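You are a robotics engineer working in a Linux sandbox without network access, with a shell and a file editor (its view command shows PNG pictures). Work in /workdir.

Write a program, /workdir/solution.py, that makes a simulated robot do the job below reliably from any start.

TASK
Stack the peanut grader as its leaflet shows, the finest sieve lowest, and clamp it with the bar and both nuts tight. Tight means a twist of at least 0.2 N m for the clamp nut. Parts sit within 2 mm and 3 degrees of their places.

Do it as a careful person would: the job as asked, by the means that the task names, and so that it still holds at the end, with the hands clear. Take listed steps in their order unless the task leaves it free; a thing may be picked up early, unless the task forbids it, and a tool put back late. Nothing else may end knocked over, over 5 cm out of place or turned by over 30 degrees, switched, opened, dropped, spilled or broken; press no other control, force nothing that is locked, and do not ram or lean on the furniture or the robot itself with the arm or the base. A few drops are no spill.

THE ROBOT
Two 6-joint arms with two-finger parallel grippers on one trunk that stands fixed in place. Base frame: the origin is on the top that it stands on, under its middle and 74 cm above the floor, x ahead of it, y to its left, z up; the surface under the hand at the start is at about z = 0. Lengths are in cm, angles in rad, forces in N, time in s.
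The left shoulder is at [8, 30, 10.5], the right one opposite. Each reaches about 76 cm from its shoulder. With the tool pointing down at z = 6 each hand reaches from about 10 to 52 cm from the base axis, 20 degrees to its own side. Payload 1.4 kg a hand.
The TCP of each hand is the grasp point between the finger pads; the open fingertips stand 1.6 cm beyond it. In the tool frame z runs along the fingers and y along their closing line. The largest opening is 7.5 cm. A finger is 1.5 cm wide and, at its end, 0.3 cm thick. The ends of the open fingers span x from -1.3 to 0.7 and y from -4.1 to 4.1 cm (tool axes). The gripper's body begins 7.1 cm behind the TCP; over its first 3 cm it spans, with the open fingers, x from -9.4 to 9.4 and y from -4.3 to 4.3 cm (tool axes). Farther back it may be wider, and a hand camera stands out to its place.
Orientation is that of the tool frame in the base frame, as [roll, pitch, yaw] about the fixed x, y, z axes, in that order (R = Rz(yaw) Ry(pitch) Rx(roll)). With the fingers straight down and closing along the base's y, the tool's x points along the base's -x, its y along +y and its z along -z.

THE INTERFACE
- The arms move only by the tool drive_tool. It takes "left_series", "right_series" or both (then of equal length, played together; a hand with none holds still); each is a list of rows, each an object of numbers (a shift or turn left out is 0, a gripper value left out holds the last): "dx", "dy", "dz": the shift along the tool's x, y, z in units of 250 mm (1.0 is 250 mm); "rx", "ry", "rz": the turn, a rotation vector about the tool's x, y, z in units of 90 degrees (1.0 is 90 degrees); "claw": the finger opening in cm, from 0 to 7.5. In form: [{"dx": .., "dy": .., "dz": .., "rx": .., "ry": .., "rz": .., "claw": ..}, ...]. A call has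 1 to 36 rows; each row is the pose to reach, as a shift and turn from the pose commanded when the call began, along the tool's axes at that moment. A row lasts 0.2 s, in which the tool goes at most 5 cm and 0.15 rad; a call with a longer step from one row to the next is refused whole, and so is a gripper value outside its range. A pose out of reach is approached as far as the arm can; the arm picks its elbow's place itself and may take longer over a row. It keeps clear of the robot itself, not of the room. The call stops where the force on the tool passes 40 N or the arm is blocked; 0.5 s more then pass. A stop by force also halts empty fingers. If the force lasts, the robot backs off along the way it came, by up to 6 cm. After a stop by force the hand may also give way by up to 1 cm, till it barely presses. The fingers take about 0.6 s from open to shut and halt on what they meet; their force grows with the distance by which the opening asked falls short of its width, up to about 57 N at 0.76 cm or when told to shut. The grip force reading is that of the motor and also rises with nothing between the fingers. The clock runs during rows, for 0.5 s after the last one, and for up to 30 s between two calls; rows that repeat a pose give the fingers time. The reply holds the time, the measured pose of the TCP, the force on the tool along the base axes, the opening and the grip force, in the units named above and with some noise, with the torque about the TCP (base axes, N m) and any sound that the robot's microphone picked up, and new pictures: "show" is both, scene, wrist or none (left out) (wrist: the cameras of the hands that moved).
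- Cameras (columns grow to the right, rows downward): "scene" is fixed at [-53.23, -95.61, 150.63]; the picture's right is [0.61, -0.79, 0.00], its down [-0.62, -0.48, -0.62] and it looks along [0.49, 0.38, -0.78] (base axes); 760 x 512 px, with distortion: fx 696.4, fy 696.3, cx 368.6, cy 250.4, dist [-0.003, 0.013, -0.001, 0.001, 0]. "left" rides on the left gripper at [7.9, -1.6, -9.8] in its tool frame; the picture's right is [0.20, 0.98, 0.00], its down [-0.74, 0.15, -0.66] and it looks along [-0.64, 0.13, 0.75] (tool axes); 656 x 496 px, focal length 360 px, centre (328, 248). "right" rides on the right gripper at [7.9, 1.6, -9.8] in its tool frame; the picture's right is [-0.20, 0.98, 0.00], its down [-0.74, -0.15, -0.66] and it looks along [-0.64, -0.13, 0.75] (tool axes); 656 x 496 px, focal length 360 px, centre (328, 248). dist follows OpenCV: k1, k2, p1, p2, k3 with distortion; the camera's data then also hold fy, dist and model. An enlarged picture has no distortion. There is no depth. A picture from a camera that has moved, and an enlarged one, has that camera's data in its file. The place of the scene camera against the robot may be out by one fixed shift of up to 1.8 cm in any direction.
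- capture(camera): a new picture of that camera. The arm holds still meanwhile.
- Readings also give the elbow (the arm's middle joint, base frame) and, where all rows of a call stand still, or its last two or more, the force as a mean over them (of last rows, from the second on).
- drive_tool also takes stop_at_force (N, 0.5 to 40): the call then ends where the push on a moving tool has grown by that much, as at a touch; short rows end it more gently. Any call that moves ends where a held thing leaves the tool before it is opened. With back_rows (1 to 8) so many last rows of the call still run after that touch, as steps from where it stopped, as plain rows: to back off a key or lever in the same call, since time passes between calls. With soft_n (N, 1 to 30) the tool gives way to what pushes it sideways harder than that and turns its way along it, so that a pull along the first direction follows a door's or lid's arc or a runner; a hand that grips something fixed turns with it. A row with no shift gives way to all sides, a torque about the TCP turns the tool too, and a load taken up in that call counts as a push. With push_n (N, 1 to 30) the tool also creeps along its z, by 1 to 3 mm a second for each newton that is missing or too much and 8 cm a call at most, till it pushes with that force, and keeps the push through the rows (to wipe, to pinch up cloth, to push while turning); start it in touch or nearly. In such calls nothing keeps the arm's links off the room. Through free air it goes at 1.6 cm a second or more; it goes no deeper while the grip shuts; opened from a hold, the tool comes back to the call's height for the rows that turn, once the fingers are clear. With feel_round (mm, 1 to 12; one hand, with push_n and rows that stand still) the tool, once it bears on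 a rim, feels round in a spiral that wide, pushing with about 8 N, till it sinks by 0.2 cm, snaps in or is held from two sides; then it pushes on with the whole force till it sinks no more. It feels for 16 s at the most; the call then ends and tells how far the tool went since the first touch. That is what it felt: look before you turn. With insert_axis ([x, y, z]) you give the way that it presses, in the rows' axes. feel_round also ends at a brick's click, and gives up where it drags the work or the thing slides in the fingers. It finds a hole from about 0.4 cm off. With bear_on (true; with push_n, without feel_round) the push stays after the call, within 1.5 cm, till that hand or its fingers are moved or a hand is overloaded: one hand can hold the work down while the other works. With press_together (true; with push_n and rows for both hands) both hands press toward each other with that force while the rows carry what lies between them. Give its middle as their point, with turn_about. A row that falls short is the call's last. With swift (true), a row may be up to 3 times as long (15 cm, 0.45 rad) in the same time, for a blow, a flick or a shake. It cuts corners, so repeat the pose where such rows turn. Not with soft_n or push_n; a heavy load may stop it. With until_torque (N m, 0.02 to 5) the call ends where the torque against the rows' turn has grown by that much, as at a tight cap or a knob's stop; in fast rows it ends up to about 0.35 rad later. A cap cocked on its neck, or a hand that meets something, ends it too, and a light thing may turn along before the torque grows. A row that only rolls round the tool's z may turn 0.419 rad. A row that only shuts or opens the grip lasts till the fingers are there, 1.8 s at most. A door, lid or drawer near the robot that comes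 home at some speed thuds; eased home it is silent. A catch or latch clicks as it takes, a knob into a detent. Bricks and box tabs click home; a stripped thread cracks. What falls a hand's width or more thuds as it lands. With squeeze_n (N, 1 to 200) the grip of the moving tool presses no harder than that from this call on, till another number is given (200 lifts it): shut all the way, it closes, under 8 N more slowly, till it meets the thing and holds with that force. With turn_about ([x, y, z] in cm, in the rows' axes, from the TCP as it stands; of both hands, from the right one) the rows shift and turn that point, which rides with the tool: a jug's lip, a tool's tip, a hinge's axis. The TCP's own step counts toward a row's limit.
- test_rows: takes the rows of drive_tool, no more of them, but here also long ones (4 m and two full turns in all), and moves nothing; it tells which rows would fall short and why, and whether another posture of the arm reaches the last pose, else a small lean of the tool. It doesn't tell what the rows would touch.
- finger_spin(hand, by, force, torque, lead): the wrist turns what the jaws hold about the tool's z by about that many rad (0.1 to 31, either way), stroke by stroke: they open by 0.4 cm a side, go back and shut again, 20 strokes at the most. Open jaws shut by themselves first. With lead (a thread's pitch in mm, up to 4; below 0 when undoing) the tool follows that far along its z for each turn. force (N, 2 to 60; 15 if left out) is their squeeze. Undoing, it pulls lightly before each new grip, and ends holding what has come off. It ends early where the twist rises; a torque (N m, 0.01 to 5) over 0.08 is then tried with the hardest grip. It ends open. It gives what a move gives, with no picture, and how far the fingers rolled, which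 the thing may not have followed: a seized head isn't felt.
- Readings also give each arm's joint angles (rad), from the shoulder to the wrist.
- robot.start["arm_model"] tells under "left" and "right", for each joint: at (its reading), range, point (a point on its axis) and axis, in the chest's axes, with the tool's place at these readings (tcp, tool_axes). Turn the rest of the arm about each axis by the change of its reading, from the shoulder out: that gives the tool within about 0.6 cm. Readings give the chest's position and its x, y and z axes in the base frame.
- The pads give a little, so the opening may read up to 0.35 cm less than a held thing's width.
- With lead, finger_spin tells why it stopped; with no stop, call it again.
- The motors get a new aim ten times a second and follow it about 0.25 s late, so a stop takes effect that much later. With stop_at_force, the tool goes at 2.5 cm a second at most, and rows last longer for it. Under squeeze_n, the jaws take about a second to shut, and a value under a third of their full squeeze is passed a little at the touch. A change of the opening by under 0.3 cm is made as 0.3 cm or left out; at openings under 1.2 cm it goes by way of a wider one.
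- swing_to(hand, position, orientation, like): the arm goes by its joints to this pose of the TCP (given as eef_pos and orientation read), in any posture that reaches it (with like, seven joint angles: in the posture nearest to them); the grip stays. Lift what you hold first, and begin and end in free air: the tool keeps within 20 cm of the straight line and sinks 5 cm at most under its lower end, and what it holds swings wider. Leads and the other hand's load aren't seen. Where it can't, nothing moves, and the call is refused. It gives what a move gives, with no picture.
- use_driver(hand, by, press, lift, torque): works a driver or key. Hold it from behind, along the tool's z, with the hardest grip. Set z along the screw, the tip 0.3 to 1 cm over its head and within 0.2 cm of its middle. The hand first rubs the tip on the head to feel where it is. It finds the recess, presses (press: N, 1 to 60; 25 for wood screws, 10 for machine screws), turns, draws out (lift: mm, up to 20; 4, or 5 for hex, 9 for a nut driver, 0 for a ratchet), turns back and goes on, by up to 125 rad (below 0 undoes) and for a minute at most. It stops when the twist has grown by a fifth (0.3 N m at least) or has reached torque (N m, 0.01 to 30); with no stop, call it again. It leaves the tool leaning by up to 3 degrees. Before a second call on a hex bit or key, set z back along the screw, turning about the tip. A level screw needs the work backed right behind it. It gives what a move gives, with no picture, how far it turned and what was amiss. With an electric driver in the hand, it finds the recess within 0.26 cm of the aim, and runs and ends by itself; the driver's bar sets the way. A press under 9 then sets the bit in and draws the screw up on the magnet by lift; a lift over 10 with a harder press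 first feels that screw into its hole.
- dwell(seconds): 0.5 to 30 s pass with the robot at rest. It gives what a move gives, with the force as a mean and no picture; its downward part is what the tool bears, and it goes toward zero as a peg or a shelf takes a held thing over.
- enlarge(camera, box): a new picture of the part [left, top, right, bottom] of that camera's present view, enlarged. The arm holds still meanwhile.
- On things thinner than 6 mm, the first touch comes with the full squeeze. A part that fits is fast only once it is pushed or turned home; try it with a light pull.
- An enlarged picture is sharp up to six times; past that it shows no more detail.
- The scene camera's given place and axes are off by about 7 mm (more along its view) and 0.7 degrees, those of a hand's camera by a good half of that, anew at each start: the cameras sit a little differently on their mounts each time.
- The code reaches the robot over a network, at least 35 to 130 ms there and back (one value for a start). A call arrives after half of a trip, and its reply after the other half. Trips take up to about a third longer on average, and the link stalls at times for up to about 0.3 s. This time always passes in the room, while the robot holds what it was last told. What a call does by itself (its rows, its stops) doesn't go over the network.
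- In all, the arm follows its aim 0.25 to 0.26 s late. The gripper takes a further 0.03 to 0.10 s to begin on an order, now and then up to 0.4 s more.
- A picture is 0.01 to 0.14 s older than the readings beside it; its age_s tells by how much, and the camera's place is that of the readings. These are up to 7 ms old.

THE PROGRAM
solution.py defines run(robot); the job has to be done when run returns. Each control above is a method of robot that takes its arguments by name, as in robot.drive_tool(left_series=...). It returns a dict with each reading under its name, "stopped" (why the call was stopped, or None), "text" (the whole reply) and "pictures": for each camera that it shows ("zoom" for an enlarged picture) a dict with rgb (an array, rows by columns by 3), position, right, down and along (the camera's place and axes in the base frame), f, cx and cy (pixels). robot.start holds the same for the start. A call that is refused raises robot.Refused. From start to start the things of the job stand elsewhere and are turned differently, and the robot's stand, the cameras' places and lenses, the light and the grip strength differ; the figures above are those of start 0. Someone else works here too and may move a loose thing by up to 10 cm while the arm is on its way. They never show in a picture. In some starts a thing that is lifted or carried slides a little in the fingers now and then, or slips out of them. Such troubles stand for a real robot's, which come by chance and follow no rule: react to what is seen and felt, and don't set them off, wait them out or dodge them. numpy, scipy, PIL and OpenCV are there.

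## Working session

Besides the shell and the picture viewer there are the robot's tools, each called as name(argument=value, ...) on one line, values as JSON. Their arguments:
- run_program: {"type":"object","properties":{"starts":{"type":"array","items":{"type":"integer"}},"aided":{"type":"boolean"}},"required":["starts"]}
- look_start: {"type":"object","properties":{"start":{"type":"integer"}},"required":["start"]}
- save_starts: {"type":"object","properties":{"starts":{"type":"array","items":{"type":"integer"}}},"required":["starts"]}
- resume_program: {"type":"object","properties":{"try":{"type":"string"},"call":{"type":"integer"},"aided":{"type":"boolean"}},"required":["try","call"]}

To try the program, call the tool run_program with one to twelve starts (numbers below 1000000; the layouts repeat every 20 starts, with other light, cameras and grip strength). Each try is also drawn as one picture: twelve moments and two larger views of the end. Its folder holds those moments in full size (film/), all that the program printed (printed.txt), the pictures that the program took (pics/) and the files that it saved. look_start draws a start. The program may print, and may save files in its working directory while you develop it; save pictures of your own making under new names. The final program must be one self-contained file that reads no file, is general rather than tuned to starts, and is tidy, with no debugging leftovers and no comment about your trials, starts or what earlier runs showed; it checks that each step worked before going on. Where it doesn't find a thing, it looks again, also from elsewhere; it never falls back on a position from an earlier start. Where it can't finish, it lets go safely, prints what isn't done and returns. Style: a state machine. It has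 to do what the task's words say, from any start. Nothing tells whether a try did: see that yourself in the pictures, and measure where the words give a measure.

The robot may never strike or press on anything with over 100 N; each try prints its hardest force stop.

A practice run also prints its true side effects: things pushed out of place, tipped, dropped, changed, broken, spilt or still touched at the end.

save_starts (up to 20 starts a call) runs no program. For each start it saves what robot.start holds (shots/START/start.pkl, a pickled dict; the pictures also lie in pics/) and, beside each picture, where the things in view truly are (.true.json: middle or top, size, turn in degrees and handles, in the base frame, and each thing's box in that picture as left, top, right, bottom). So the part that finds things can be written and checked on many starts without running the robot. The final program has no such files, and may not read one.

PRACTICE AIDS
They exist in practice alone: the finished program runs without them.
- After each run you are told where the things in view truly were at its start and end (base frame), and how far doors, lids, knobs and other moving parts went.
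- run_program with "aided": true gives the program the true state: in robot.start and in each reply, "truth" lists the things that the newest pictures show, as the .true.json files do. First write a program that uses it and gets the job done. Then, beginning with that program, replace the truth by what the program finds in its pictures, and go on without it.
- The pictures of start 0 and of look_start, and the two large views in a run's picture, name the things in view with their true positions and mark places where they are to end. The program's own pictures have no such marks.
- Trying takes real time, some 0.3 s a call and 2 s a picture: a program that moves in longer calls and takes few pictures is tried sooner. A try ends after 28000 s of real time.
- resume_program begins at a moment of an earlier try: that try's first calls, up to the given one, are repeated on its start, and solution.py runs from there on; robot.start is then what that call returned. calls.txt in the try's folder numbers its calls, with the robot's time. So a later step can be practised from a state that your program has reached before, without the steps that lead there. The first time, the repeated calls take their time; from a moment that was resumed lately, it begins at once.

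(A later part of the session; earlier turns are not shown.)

```bash
cd /workdir; grep -n -B6 "sight \[\(502\|596\|682\)\]" runs/032_start17/log.txt | grep "fit" | cut -c1-120;  sed -n '/^reach bar \[450/,/^find/p' runs/032_start17/log.txt | cut -c1-140
```

```text
1037-        fit 813 s156 posts+ ev 0.58 m 0.66 seen 0.32 step [ 0.06 -0.05  0.05] [ 0.06  0.15 -0.03]
1040-        fit 814 s157 bar ev 0.84 m 0.72 seen 0.65 step [-0.01  0.01  0.01] [ 0.08  0.01 -0.32]
1041-        fit 815 s157 bar ev 0.88 m 0.79 seen 0.65 step [-0.   -0.01  0.05] [-0.12 -0.33 -0.5 ]
1042-        fit 816 s157 posts+ ev 0.67 m 0.68 seen 0.34 step [-0.15 -0.01  0.08] [ 0.03  0.15 -0.22]
1105-        fit 851 s170 posts+ ev 0.21 m 0.82 seen 0.11 step [-0.07 -0.01 -0.  ] [ 0.27 -0.27 -0.19]
1108-        fit 852 s171 bar ev 0.94 m 0.73 seen 0.64 step [-0.01 -0.   -0.02] [-0.1  -0.09 -0.51]
1109-        fit 853 s171 bar ev 0.95 m 0.75 seen 0.64 step [ 0.03  0.01 -0.01] [-0.12 -0.19 -0.52]
1110-        fit 854 s171 posts+ ev 0.35 m 0.71 seen 0.13 step [-0.04  0.06  0.01] [ 0.2  -0.21  0.06]
1179-        fit 893 s186 bar ev 0.85 m 0.80 seen 0.64 step [-0.02  0.01 -0.03] [-0.07 -0.01 -0.48]
1180-        fit 894 s186 posts+ ev 0.24 m 0.81 seen 0.12 step [-0.   -0.   -0.01] [ 0.29 -0.28  0.52]
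1183-        fit 895 s187 bar ev 0.91 m 0.81 seen 0.64 step [-0.01  0.01 -0.  ] [-0.07  0.01 -0.47]
1184-        fit 896 s187 posts+ ev 0.25 m 0.75 seen 0.11 step [-0.04 -0.03 -0.04] [ 0.29 -0.17  0.33]
reach bar [450] t=760 cpu=53 real=1005
    plan bar left lean 35 side 0.0 pick -95 place [32.35 35.  ] final False goal [33.17 16.31  1.2 ] slant 0
        fit 679 s135 bar ev 1.06 m 0.77 seen 0.62 step [ 0.12 -0.67  0.25] [-0.31 -0.48  0.17]
        fit 680 s135 bar ev 1.06 m 0.75 seen 0.62 step [ 0.03 -0.25  0.16] [-0.49 -0.69  0.04]
        fit 681 s135 bar ev 1.07 m 0.80 seen 0.62 step [ 0.05 -0.09 -0.84] [-11.57  -1.16  -0.21]
        fit 682 s135 bar ev 1.07 m 0.81 seen 0.62 step [ 0.01 -0.08 -0.08] [-0.42 -0.17 -0.05]
        fit 683 s135 first nut ev -1.00 m 0.00 seen 0.00 step [0. 0. 0.] [0. 0. 0.]
        fit 684 s135 second nut ev -1.00 m 0.00 seen 0.00 step [0. 0. 0.] [0. 0. 0.]
grasp bar [454] t=772 cpu=54 real=1011
        settle 0 calls [ 0.02 -0.   -0.2 ] -> [ 0.02 -0.   -0.2 ] [ 0.08 -0.02 -0.1 ]
        fit 685 s136 bar ev 1.05 m 0.67 seen 0.85 step [-0.16 -1.5   0.04] [3.23 0.19 1.51]
        fit 686 s136 bar ev 1.02 m 0.56 seen 0.84 step [0.04 0.01 0.15] [ 1.94 -0.25 -0.5 ]
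        fit 687 s136 bar ev 1.02 m 0.64 seen 0.83 step [ 0.03  0.61 -0.71] [-7.96 -2.32 -0.49]
  TROUBLE the bar has moved
recover bar [456] t=774 cpu=54 real=1013
choose bar [457] t=777 cpu=54 real=1014
        fit 688 s138 first nut ev 1.63 m 0.74 seen 1.00 step [-0.08  0.27 -0.09] [ 0.06  0.03 -0.  ]
        fit 689 s138 second nut ev -1.00 m 0.00 seen 0.00 step [0. 0. 0.] [0. 0. 0.]
find bar [459] t=784 cpu=54 real=1019
```

```bash
cd /workdir; wc -l src/* lib/*.py; cat src/00_head* src/10_geometry*
```

```text
    17 src/00_head.py
   211 src/10_geometry.py
   202 src/20_shapes.py
   159 src/30_world.py
   289 src/40_plans.py
   309 src/50_vision.py
   192 src/60_arm.py
   271 src/70_eyes.py
   554 src/80_job.py
     2 src/90_run.py
    66 lib/ba.py
    28 lib/ba2.py
    32 lib/ba3.py
    21 lib/ba4.py
    43 lib/bench.py
    29 lib/bench2.py
    71 lib/bench3.py
     9 lib/big.py
    19 lib/brute.py
    17 lib/bv.py
    16 lib/bv2.py
    19 lib/cal.py
   144 lib/dev.py
    12 lib/dv.py
    14 lib/ed.py
   100 lib/ex.py
    41 lib/feas.py
    13 lib/feas2.py
    28 lib/feas3.py
    11 lib/fing.py
    20 lib/fing2.py
    39 lib/fing3.py
    34 lib/hyst.py
    65 lib/kin.py
     6 lib/lay.py
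    14 lib/look_opt.py
     6 lib/mv.py
    14 lib/off.py
     6 lib/show.py
    21 lib/stock.py
    14 lib/stock2.py
    12 lib/stock3.py
    12 lib/stock4.py
    15 lib/t_scene.py
    21 lib/unwrap.py
    33 lib/vf.py
    82 lib/vis0.py
    12 lib/vw.py
  3365 total
"""Stack the peanut grader and clamp it with its bar and two nuts.

The hand cameras calibrate the arms against the stand. Each part is then found, gripped, measured in
the hand, set down under visual control and checked. Lengths are in cm and angles in rad.
"""
from dataclasses import dataclass, replace

import cv2
import numpy as np
from scipy.spatial.transform import Rotation

RANDOM = np.random.default_rng(1)
DEG = np.pi / 180


class Trouble(Exception):
    """A step did not work out; the state machine decides what to do about it."""
# ---------------------------------------------------------------------------------------------------
# Geometry. All functions take single poses or stacks of them.

DOWN = np.diag([-1.0, 1.0, -1.0])
UP = np.array([0.0, 0.0, 1.0])


def turn(axis, angle):
    """The rotation about the x, y or z axis (0, 1, 2)."""
    i, j = (axis + 1) % 3, (axis + 2) % 3
    rot = np.zeros(np.shape(angle) + (3, 3))
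    rot[..., axis, axis] = 1
    rot[..., i, i] = rot[..., j, j] = np.cos(angle)
    rot[..., j, i], rot[..., i, j] = np.sin(angle), -np.sin(angle)
    return rot


def pose(rot, place):
    out = np.zeros(np.broadcast_shapes(np.shape(rot)[:-2], np.shape(place)[:-1]) + (4, 4))
    out[..., :3, :3], out[..., :3, 3], out[..., 3, 3] = rot, place, 1
    return out


def vector(*parts):
    return np.stack(np.broadcast_arrays(*parts), -1).astype(float)


def flat(x, y, z, yaw=0.0):
    return pose(turn(2, yaw), vector(x, y, z))


def inverse(frame):
    return np.linalg.inv(frame)


def apply(frame, points):
    """Points given in a frame, in the axes that the frame itself is given in."""
    moved = np.atleast_2d(points) @ np.swapaxes(frame[..., :3, :3], -1, -2) + frame[..., None, :3, 3]
    return moved[..., 0, :] if np.ndim(points) == 1 else moved


def shifted(frame, by):
    return pose(frame[..., :3, :3], frame[..., :3, 3] + by)


def nudged(frame, step):
    """The frame shifted by step[:3] and turned about its origin by step[3:], in base axes."""
    rot = Rotation.from_rotvec(np.array(step[..., 3:])).as_matrix()
    return pose(rot @ frame[..., :3, :3], frame[..., :3, 3] + step[..., :3])


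def offset(start, end):
    """The step that nudges start onto end."""
    rot = end[..., :3, :3] @ np.swapaxes(start[..., :3, :3], -1, -2)
    return np.concatenate([end[..., :3, 3] - start[..., :3, 3], Rotation.from_matrix(rot).as_rotvec()], -1)


def straight(start, end, shift=2.5, twist=0.09):
    """Poses along the straight way to end, no more than shift and twist apart."""
    step = offset(start, end)
    count = int(np.ceil(max(1, norm(step[:3]) / shift, norm(step[3:]) / twist)))
    return nudged(start, np.arange(1, count + 1)[:, None] / count * step)


def through(start, corners, shift, twist=0.09):
    """Poses along straight ways from corner to corner."""
    return np.concatenate([straight(first, second, shift, twist) for first, second in zip([start, *corners], corners)])


def norm(vectors):
    return np.linalg.norm(vectors, axis=-1)


def wrap(angle, period=2 * np.pi):
    return (angle + period / 2) % period - period / 2


def bearing(vectors):
    return np.arctan2(vectors[..., 1], vectors[..., 0])


def slant(frame):
    """The angle between a frame's z axis and the vertical."""
    return np.arccos(np.clip(frame[..., 2, 2], -1, 1))


def upright(axis):
    """The least rotation that takes the vertical onto the axis."""
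    about = np.cross(UP, axis) + [1e-9, 0, 0]
    angle = np.arctan2(norm(about), axis[..., 2])
    return Rotation.from_rotvec(about * (angle / norm(about))[..., None]).as_matrix()


def leaning(heading, lean, roll=0.0):
    """The tool's orientation with the fingers leaning from straight down toward a heading."""
    return turn(2, heading) @ turn(0, roll) @ turn(1, -np.asarray(lean)) @ DOWN


def from_params(params):
    """The tool pose for x, y, z, heading, lean and roll."""
    return pose(leaning(params[..., 3], params[..., 4], params[..., 5]), params[..., :3])


def to_params(tool):
    heading, roll, pitch = Rotation.from_matrix(tool[:3, :3] @ DOWN).as_euler("ZXY")
    return np.r_[tool[:3, 3], heading, -pitch, roll]


def grid(*axes):
    """Every combination of the axes' values, as one flat array for each axis."""
    return [values.ravel() for values in np.meshgrid(*axes, indexing="ij")]


# ---------------------------------------------------------------------------------------------------
# The arm and its gripper

SIDE = {"left": 1.0, "right": -1.0}
UPPER_ARM, FOREARM, FOREARM_BEND, WRIST, HAND, HAND_OFFSET = 26.4, 25.224, 0.2402, 7.4, 16.62, 4.41
JOINT_LOW = np.array([-2.583, -1.536, 0.45, -1.536, 0.035, -2.059])
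JOINT_HIGH = np.array([3.019, 2.059, 3.054, 1.536, 3.107, 2.059])
FULL_OPENING = 7.5


def arm_base(hand):
    return np.array([6.0, 30 * SIDE[hand], 10.5])


def skeleton(hand, joints):
    """The tool's pose, and the places of shoulder, elbow and the two wrist joints."""
    q1, q2, q3, q4, q5, q6 = np.moveaxis(joints, -1, 0)
    side = SIDE[hand]
    swing = turn(2, -side * q1)
    shoulder = arm_base(hand) + 2 * swing[..., 0]
    elbow = shoulder + UPPER_ARM * (swing @ turn(1, q2))[..., 2]
    pitch = elbow + FOREARM * (swing @ turn(1, q2 + q3 - FOREARM_BEND))[..., 2]
    rot = swing @ turn(1, q2 + q3 + q4 - np.pi)
    wrist = pitch - WRIST * rot[..., 2]
    rot = rot @ turn(0, side * (q5 - np.pi / 2)) @ turn(2, side * q6) @ DOWN
    tool = pose(rot, wrist + HAND * rot[..., 2] + HAND_OFFSET * rot[..., 0])
    return tool, np.stack([shoulder, elbow, pitch, wrist], -2)


def forward(hand, joints):
    return skeleton(hand, joints)[0]


def joints_for(hand, tool):
    """The joint angles for a tool pose; beyond reach, the elbow's angle lies outside its range."""
    rot, side = tool[..., :3, :3], SIDE[hand]
    wrist = tool[..., :3, 3] - HAND * rot[..., 2] - HAND_OFFSET * rot[..., 0] - arm_base(hand)
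    swing = bearing(wrist)
    rest = turn(2, -swing) @ rot @ DOWN
    yaw = np.arcsin(np.clip(-rest[..., 1, 2], -1, 1))
    pitch = np.arctan2(rest[..., 0, 2], rest[..., 2, 2])
    roll = np.arctan2(rest[..., 1, 0], rest[..., 1, 1])
    out, up = norm(wrist[..., :2]) - 2 + WRIST * np.sin(pitch), wrist[..., 2] + WRIST * np.cos(pitch)
    cosine = (out ** 2 + up ** 2 - UPPER_ARM ** 2 - FOREARM ** 2) / (2 * UPPER_ARM * FOREARM)
    bend = np.arccos(np.clip(cosine, -1, 1))
    q2 = np.arctan2(out, up) - np.arctan2(FOREARM * np.sin(bend), UPPER_ARM + FOREARM * np.cos(bend))
    q3 = bend + FOREARM_BEND - np.maximum(cosine - 1, 0)
    return vector(-side * swing, q2, q3, pitch + np.pi - q2 - q3, np.pi / 2 + side * yaw, side * roll)


def joint_margin(joints):
    return np.minimum(joints - JOINT_LOW, JOINT_HIGH - joints).min(-1)


def joint_room(joints):
    """About how many cm the tool can go before a joint meets its limit or the arm is stretched out."""
    def span(elbow):
        return np.sqrt(UPPER_ARM ** 2 + FOREARM ** 2 + 2 * UPPER_ARM * FOREARM * np.cos(elbow - FOREARM_BEND))

    return np.minimum(40 * (joint_margin(joints) - 0.05), span(JOINT_LOW[2]) - span(joints[..., 2]) - 0.5)


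def chain(start, end, count, radius):
    """Balls (x, y, z, radius) along a line."""
    return np.column_stack([np.linspace(start, end, count), np.full(count, radius)])


def finger_balls(opening):
    levels = ((1.45, -0.3, 0.15, 2), (0.75, -1.0, 0.27, 3), (0.0, -1.7, 0.38, 3), (-1.0, -2.6, 0.56, 4),
              (-2.0, -3.5, 0.75, 4), (-3.5, -5.2, 1.3, 4))
    return np.vstack([chain([0.6 - r, side * (opening / 2 + r), z], [far, side * (opening / 2 + r), z], count, r)
                      for side in (1, -1) for z, far, r, count in levels])


def body_balls(hand, opening):
    half = max(4.3, opening / 2 + 2.7) - 0.7
    balls = [chain([-0.1, y, z], [-8.7, y, z], 7, 0.8) for y in (half, -half) for z in (-5.2, -6.9)]
    balls += [chain([x, -half / 2, -5.5], [x, half / 2, -5.5], 3, 1.1) for x in (-0.4, -3.1, -5.8, -8.4)]
    camera = [9.2, -1.6 * SIDE[hand], -10.8]
    return np.vstack(balls + [chain([-4.4, 0, -9], [-4.4, 0, -15], 4, 3.1), chain([-4.4, 0, -17], [-4.4, 0, -20], 2, 3.8),
                              chain([-1.5, 0, -11.3], camera, 9, 0.9), chain(camera, camera, 1, 1.8)])


def link_balls(places):
    """Balls round the arm's links, for places as skeleton gives them."""
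    shares = np.array([[1, 0, 0, 0], [0.8, 0.2, 0, 0], [0.6, 0.4, 0, 0], [0.4, 0.6, 0, 0], [0.2, 0.8, 0, 0],
                       [0, 1, 0, 0], [0, 0.8, 0.2, 0], [0, 0.6, 0.4, 0], [0, 0.4, 0.6, 0], [0, 0.2, 0.8, 0],
                       [0, 0, 1, 0], [0, 0, 0.5, 0.5]])
    return shares @ places, np.array([6, 4.5, 4.2, 4.2, 5, 6, 6.5, 6.5, 6, 5.5, 5, 4.5])


def arm_balls(hand, joints, opening):
    """Balls that cover an arm and balls that cover its gripper, in the base frame."""
    tool, places = skeleton(hand, joints)
    links, sizes = link_balls(places)
    gripper = np.vstack([finger_balls(opening), body_balls(hand, opening)])
    return (np.vstack([np.column_stack([links, 0.8 * sizes]), chain(arm_base(hand) * [1, 1, 0.3], arm_base(hand), 3, 4.5)]),
            np.column_stack([apply(tool, gripper[:, :3]), gripper[:, 3] + 0.8]))
```

```bash
cd /workdir; cat src/50_vision*
```

```text
# ---------------------------------------------------------------------------------------------------
# Vision: shapes are laid over pictures, scored by their edges and colours, and fitted

DIRECTIONS = 8
GRADIENT_STEP = np.float32(1e-4)
COLOURS = ("red", "yellow", "green", "blue", "slate", "steel", "black", "wood")


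def ramp(value, zero, one):
    return np.clip((value - zero) / (one - zero), 0, 1)


def white_balance(rgb):
    """Gains that make the pale parts of a picture grey."""
    pixels = rgb.reshape(-1, 3).astype(np.float32) + 1
    pale = pixels[(pixels.min(1) > 0.76 * pixels.max(1)) & (pixels.max(1) > 90) & (pixels.max(1) < 250)]
    if len(pale) < 2000:
        return np.ones(3, np.float32)
    return np.median(pale.mean(1, keepdims=True) / pale, axis=0)


def colour_maps(rgb):
    """How well each pixel matches each of COLOURS, from 0 to 1."""
    hue, saturation, value = cv2.split(cv2.cvtColor(cv2.GaussianBlur(rgb.astype(np.float32) / 255, (0, 0), 1.0),
                                                    cv2.COLOR_RGB2HSV))

    def near(middle, width):
        return ramp(np.abs(wrap(hue - middle, 360)), width + 8, width)

    lit = ramp(value, 0.06, 0.12)
    yellow = near(50, 11) * ramp(saturation + 0.02 * (hue - 42), 0.72, 0.86) * lit
    surround = cv2.resize(cv2.blur(cv2.dilate(value[::4, ::4], np.ones((15, 15))), (9, 9)), value.shape[::-1])
    dark = ramp(value / np.maximum(surround, 0.35), 0.42, 0.28)
    return [near(0, 11) * ramp(saturation, 0.45, 0.6) * lit, yellow,
            near(112, 32) * ramp(saturation, 0.33, 0.47) * lit, near(222, 18) * ramp(saturation, 0.25, 0.55) * lit,
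            near(205, 40) * ramp(saturation, 0.03, 0.12) * ramp(saturation, 0.62, 0.5) * ramp(value, 0.8, 0.65) * lit,
            ramp(saturation, 0.36, 0.22) * (1 - dark), dark * ramp(saturation * value, 0.14, 0.07),
            near(35, 12) * ramp(saturation, 0.22, 0.34) * (1 - yellow) * lit]


def camera_pose(picture):
    left, _, right = np.linalg.svd(np.column_stack([picture["right"], picture["down"], picture["along"]]))
    return pose(left @ right, picture["position"])


class Shot:
    """A picture with its camera's pose; parts that the robot covers can be blanked."""

    def __init__(self, picture, camera, gains):
        self.rgb, self.focal, self.camera, self.gains = picture["rgb"], picture["f"], camera, gains
        self.centre = np.array([picture["cx"], picture["cy"]]) - 0.5
        smooth = cv2.GaussianBlur(np.log(self.rgb.astype(np.float32) + 20), (0, 0), 0.9)
        self.gradient = [(cv2.Scharr(smooth, -1, dx, 1 - dx) / 32 / GRADIENT_STEP).astype(np.int16) for dx in (1, 0)]
        self.free = np.pad(np.ones(np.subtract(self.rgb.shape[:2], 6), np.uint8), 3)
        self.pyramid = []
        self.arm = self.joints = None

    def pixels(self, points):
        local = apply(inverse(self.camera), points)
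        return self.centre + self.focal * local[..., :2] / np.maximum(local[..., 2:], 0.5)

    def depth(self, points):
        return (points - self.camera[:3, 3]) @ self.camera[:3, 2]

    def shows(self, points):
        column, row = np.clip(np.round(self.pixels(points)), 0, np.subtract(self.free.shape[::-1], 1)).astype(int).T
        return (self.free[row, column] > 0) & (self.depth(points) > 2)

    def blank_hull(self, points, border):
        hull = cv2.convexHull(self.pixels(points).astype(np.int32))
        cv2.fillConvexPoly(self.free, hull, 0)
        cv2.polylines(self.free, [hull], True, 0, 2 * border)

    def blank_balls(self, balls):
        for ball, pixel, depth in zip(balls, self.pixels(balls[:, :3]), self.depth(balls[:, :3])):
            if depth > 2 * ball[3]:
                cv2.circle(self.free, pixel.astype(int).tolist(), int(self.focal * ball[3] / depth), 0, -1)

    def maps(self, level):
        """Evidence for each edge direction and colour, at the picture's size halved level times."""
        if not self.pyramid:
            gradient = [part * GRADIENT_STEP for part in self.gradient]
            edges = [edge_strength(*gradient, np.cos(angle), np.sin(angle))[0]
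                     for angle in np.linspace(0, np.pi, DIRECTIONS, endpoint=False, dtype=np.float32)]
            edges = [(edge / (edge + 0.04) * self.free).astype(np.float32) for edge in edges]
            colours, free = colour_maps(self.rgb * self.gains), self.free.astype(np.float32)
            for _ in range(6):
                edges = [cv2.dilate(edge, np.ones((3, 3))) for edge in edges]
                soft = np.array([cv2.GaussianBlur(edge, (0, 0), 1.0) for edge in edges])
                layers = np.concatenate([soft - 0.5 * soft.mean(0) - 0.15, np.array(colours) - 0.5]) * free
                self.pyramid.append(np.pad((100 * layers).astype(np.int8), ((0, 0), (1, 1), (1, 1))))
                edges = [edge[::2, ::2] for edge in edges]
                colours, free = [cv2.pyrDown(colour.astype(np.float32)) for colour in colours], cv2.pyrDown(free)
        return self.pyramid[min(level, 5)], 2 ** min(level, 5)

    def nearest_edges(self, pixels, normals, reach):
        """For each pixel, how far along its normal an edge lies, and how clear that edge is."""
        shifts = np.arange(-reach - 1, reach + 1.01, 0.5)
        where = (pixels[:, None] + normals[:, None] * shifts[:, None]).astype(np.float32)
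        gradient = [cv2.remap(part, where, None, cv2.INTER_LINEAR) * GRADIENT_STEP for part in self.gradient]
        strength, across = edge_strength(*gradient, normals[:, None, :1], normals[:, None, 1:])
        peaks = np.zeros_like(strength)
        peaks[:, 2:-2] = strength[:, 2:-2] * (across[:, 2:-2] >= across[:, 3:-1]) * (across[:, 2:-2] > across[:, 1:-3])
        clear = peaks / (peaks + 0.03) * (peaks > 0.008)
        rows, best = np.arange(len(pixels)), np.maximum((clear * np.exp(-(shifts / reach) ** 2)).argmax(1), 2)
        before, peak, after = (across[rows, best + step] for step in (-2, 0, 2))
        fine = np.clip(0.5 * (after - before) / np.maximum(2 * peak - before - after, 1e-6), -0.5, 0.5)
        return shifts[best] + fine, clear[rows, best]


def edge_strength(dx, dy, cos, sin):
    across, along = (np.sqrt(np.einsum("...i,...i", part, part)) for part in (dx * cos + dy * sin, dx * sin - dy * cos))
    return np.maximum(across - 1.3 * along, 0), across


class Overlay:
    """What a shot would show of some things in a scene, moved as one about a pivot."""

    def __init__(self, shot, scene, names, pivot, shapes=SHAPES):
        self.shot, self.pivot = shot, pose(np.eye(3), pivot)
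        eye = shot.camera[:3, 3]
        rows, layers, weights = [], [], []
        for name in names:
            shape, frame = shapes[name], scene[name]
            lines = shape.edges + [flanks(tube, apply(inverse(frame), eye), count) for tube, count in shape.outlines]
            for label, part in [("edge", np.vstack(lines))] + list(shape.spots.items()):
                rows.append(np.hstack([apply(frame, part[:, :3]), part[:, 3:] @ frame[:3, :3].T]))
                layer = -1 if label.endswith("edge") else DIRECTIONS + COLOURS.index(label.split()[-1])
                weight = (2.5 if layer < 0 else 1.0) * (-0.5 if label.startswith("not") else 1.0)
                layers.append(np.full(len(part), layer))
                weights.append(np.full(len(part), weight))
        rows, layers, weights = np.vstack(rows), np.concatenate(layers), np.concatenate(weights)
        own = np.ones(len(rows), bool)
        for name in names:
            own &= ~hidden(shapes[name].solids, scene[name], rows[:, :3], eye)
        for layer, weight in set(zip(layers, weights)):
            group = (layers == layer) & (weights == weight)
            weights[group] /= max(1, (group & own).sum())
        self.edge_count = (own & (layers < 0) & (weights > 0)).sum()
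        for name in set(scene) - set(names) - {"board"}:
            own &= ~hidden(shapes[name].solids, scene[name], rows[:, :3], eye)
        own &= shot.depth(rows[:, :3]) > 2
        self.points, self.tangents = rows[own, :3] - pivot, rows[own, 3:]
        self.layers, self.weights = layers[own], weights[own]
        self.is_edge = self.layers < 0
        normals = self.project(np.zeros(6))[2]
        self.layers[self.is_edge] = np.round(bearing(normals) * DIRECTIONS / np.pi) % DIRECTIONS
        self.is_edge &= self.weights > 0

    def project(self, step):
        """The edge points' places, pixels and normals, and how their pixels move along these with the step."""
        frame, shot = nudged(self.pivot, step), self.shot
        points = apply(frame, self.points[self.is_edge])
        pixels = shot.pixels(points)
        normals = (shot.pixels(points + 0.01 * self.tangents[self.is_edge] @ frame[:3, :3].T) - pixels)[:, ::-1] * [1, -1]
        normals /= norm(normals)[:, None] + 1e-12
        rates = np.column_stack([normals * shot.focal, -((pixels - shot.centre) * normals).sum(1)])
        rates = rates @ shot.camera[:3, :3].T / np.maximum(shot.depth(points), 2)[:, None]
        return points, pixels, normals, np.hstack([rates, np.cross(points - frame[:3, 3], rates)])

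    def evidence(self, steps, tolerance):
        """How much the picture speaks for each of the steps, allowing for so many pixels."""
        maps, scale = self.shot.maps(int(max(0, round(np.log2(tolerance / 2)))))
        lens = np.column_stack([np.eye(3)[:, :2] * self.shot.focal / scale, [*(self.shot.centre / scale + 1.5), 1]])
        matrices = (lens @ (inverse(self.shot.camera) @ nudged(self.pivot, steps))[:, :3]).astype(np.float32)
        homogeneous = np.vstack([self.points.T, np.ones(len(self.points))]).astype(np.float32)
        u, v, w = (matrices[:, row] @ homogeneous for row in range(3))
        w = np.maximum(w, 0.5)
        _, height, width = maps.shape
        cells = np.clip(v / w, 0, height - 1).astype(np.int32) * width + np.clip(u / w, 0, width - 1).astype(np.int32)
        return maps.ravel()[cells + (self.layers * height * width).astype(np.int32)] @ (self.weights / 100).astype(np.float32)

    def polish(self, step, prior, reaches=(4, 3, 2, 2)):
        """Fit the edges from a nearby step; prior is the inverse covariance of steps about zero."""
        information, matched = prior, np.zeros(0)
        for reach in reaches:
            points, pixels, normals, rates = self.project(step)
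            shown = self.shot.shows(points)
            if shown.sum() < 8:
                return Fit(step, np.linalg.inv(prior), -1.0, 0.0, 0.0)
            noise = np.hypot(0.6, 0.025 * self.shot.focal / self.shot.depth(points[shown]))
            gaps, clear = self.shot.nearest_edges(pixels[shown], normals[shown], max(reach, round(np.median(noise))))
            rates, change = rates[shown], np.zeros(6)
            for _ in range(3):
                misfit = (gaps - rates @ change) / noise
                weights = clear / noise ** 2 / (1 + (2 * misfit / reach) ** 2) * min(1, 40 / len(gaps))
                information = prior + rates.T @ (rates * weights[:, None])
                change = np.linalg.solve(information, rates.T @ (weights * gaps) - prior @ step)
            step = offset(self.pivot, nudged(nudged(self.pivot, step), change))
            matched = np.minimum(1, 2 * clear) * (np.abs(misfit) < 1.5)
        seen = len(matched) / self.edge_count
        return Fit(step, np.linalg.inv(information), self.evidence(step[None], 2 * np.median(noise))[0], matched.mean(), seen)


@dataclass
class Fit:
    """A step of a shape, its covariance, the evidence for it, and the shares of edges matched and in view."""
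    step: np.ndarray
    covariance: np.ndarray
    evidence: float
    matched: float
    seen: float
    frame: np.ndarray = None

    @property
    def merit(self):
        return self.evidence + 1.5 * self.matched * self.seen


def spread(shift, lift, tilt, yaw):
    return np.diag(np.square([shift, shift, lift, tilt * DEG, tilt * DEG, yaw * DEG]))


def locate(shot, scene, names, covariance, frame=None, shapes=SHAPES):
    """Find things near their places in the scene; covariance is that of the frame that they move with."""
    frame = scene[names[0]] if frame is None else frame
    overlay = Overlay(shot, scene, names, frame[:3, 3], shapes)
    prior = np.linalg.inv(covariance)
    points, _, _, rates = overlay.project(np.zeros(6))
    inside = norm(shot.pixels(points) - shot.centre) < 1.3 * norm(shot.centre)
    if inside.sum() < 8:
        return Fit(np.zeros(6), covariance, -1.0, 0.0, 0.0, frame)
    metric = rates[inside].T @ rates[inside] / inside.sum()
    tolerance = 2.0
    while np.linalg.det(np.eye(6) + covariance @ metric / tolerance ** 2) > 60 ** 2:
        tolerance *= 2
    steps = 1.2 * RANDOM.normal(size=(2500, 6)) @ np.linalg.cholesky(covariance).T
    while tolerance >= 2:
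        jitter = np.linalg.cholesky(np.linalg.inv(2 * prior + 2 * metric / tolerance ** 2)).T
        for scale in (1.0, 0.6):
            scores = overlay.evidence(steps, tolerance) - 0.004 * ((steps @ prior) * steps).sum(1)
            best = steps[np.argsort(-scores)[:60 if tolerance > 2 else 20]]
            steps = np.vstack([best, best[RANDOM.integers(len(best), size=700)] + scale * RANDOM.normal(size=(700, 6)) @ jitter])
        tolerance /= 2
    fit = max((overlay.polish(step, prior) for step in best[::4]),
              key=lambda each: each.merit - 0.004 * each.step @ prior @ each.step)
    found = nudged(frame, fit.step)
    moved = scene | {name: found @ inverse(frame) @ scene[name] for name in names}
    last = Overlay(shot, moved, names, found[:3, 3], shapes)
    last.points = apply(pose(frame[:3, :3] @ found[:3, :3].T, np.zeros(3)), last.points)
    last.tangents, last.pivot = last.tangents @ found[:3, :3] @ frame[:3, :3].T, overlay.pivot
    fit = last.polish(fit.step, prior, (3, 2, 2))
    fit.frame = nudged(frame, fit.step)
    return fit


def attitudes(name, tumbled=False):
    """The orientations in which to look for a thing: upright, or also leaning, on its side and upside down."""
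    if name == "board":
        return turn(2, np.arange(80, 101, 2.5) * DEG)
    if not SHAPES[name].round:
        yaws, rolls = grid(np.arange(-90, 90, 7.5) * DEG, [0, np.pi / 2] if tumbled else [0])
        return turn(2, yaws) @ turn(0, rolls)
    rings = ((0, 1), (18, 6), (45, 8), (90, 12), (160, 6), (180, 1)) if tumbled else ((0, 1),)
    return np.concatenate([turn(2, np.arange(count) * 2 * np.pi / count) @ turn(1, tilt * DEG) for tilt, count in rings])


def scan(shots, name, middle, half, z, count=4, tumbled=False, world=None):
    """The likeliest poses of a thing at height z within a rectangle, best first.

    With a world, z counts from the board or the table, and only places that are open to the thing count.
    """
    shape = SHAPES[name]
    pace = min(1.0, 0.3 * shape.radius) * (2 if name == "board" else 1)
    cell = 14.0
    across = np.arange(pace / 2 - cell / 2, cell / 2, pace)
    steps = np.zeros((len(across) ** 2, 6))
    steps[:, :2] = np.column_stack(grid(across, across))
    hits = []
    counts = np.ceil(2 * np.asarray(half) / cell)
    for x, y in zip(*grid(*(centre + cell * (np.arange(n) - (n - 1) / 2) for centre, n in zip(middle, counts)))):
        place = np.array([x, y, z])
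        views = [(shot, 1.0) for shot in shots]
        if world is not None:
            steps[:, 2] = BOARD_TOP * (edge_gap(world.things["board"], place + steps[:, :3]) > -0.4 * shape.radius)
            views = [(shot, clarity(shot, place + steps[:, :3])) for shot in shots]
            views = [(shot, weights) for shot, weights in views if weights.max() > 0.1]
        for rot in attitudes(name, tumbled) if views else ():
            sag = (shape.radius if shape.round else 0) * norm(rot[:2, 2]) + shape.height * max(0, -rot[2, 2])
            frame, scores = pose(rot, place + sag * UP), 0
            for shot, weights in views:
                tolerance = max(2.0, 0.8 * pace * shot.focal / max(norm(place - shot.camera[:3, 3]), 12))
                scores += weights * Overlay(shot, {name: frame}, [name], place).evidence(steps, tolerance)
            frames = shifted(frame, steps[:, :3])
            scores *= (world is None or world.is_open(name, frames)) / (0.5 + sum(weights for _, weights in views))
            hits += [(scores[index], frames[index]) for index in np.argsort(-scores)[:3] if scores[index] > 0]
    poses = []
    for _, frame in sorted(hits, key=lambda hit: -hit[0])[:300]:
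        if len(poses) < count and all(norm(offset(frame, kept) * [1, 1, 0, 7, 7, 7]) > 2.5 for kept in poses):
            poses.append(frame)
    return poses


def finger_shape(opening):
    """The outline of the two fingers, in the tool's frame."""
    corners = np.array([[0.68, -0.04, 1.31], [-0.58, -0.03, 1.22], [-4.66, 0.2, -3.31], [0.71, 0.26, 1.5],
                        [0.73, 0.76, -1.3], [0.69, 2.39, -5.11], [0.73, 0.34, -5.51]]) + [0, opening / 2, 0]
    lines = ((0, 1, 5), (1, 2, 20), (3, 4, 16), (4, 5, 20), (0, 6, 10))
    return Shape([], [segment(corners[a] * [1, side, 1], corners[b] * [1, side, 1], count)
                      for side in (1, -1) for a, b, count in lines], [], {})


def gripper_hulls(opening):
    """Convex pieces that cover the gripper as its own camera sees it, in the tool's frame."""
    levels = ((1.6, -0.6, 0.3), (-1.3, -2.9, 0.78), (-5.4, -6.5, 2.65), (-6.5, -7.5, 2.75))
    hulls = [[(x, side * (opening / 2 + y), z) for z, far, thick in pair for x in (0.73, far) for y in (0, thick)]
             for side in (1, -1) for pair in zip(levels, levels[1:])]
    half = max(4.3, opening / 2 + 2.7)
    return [np.array(hull) for hull in hulls + [list(zip(*grid([0.75, -9.4], [-half, half], [-5.6, -7.5])))]]
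```

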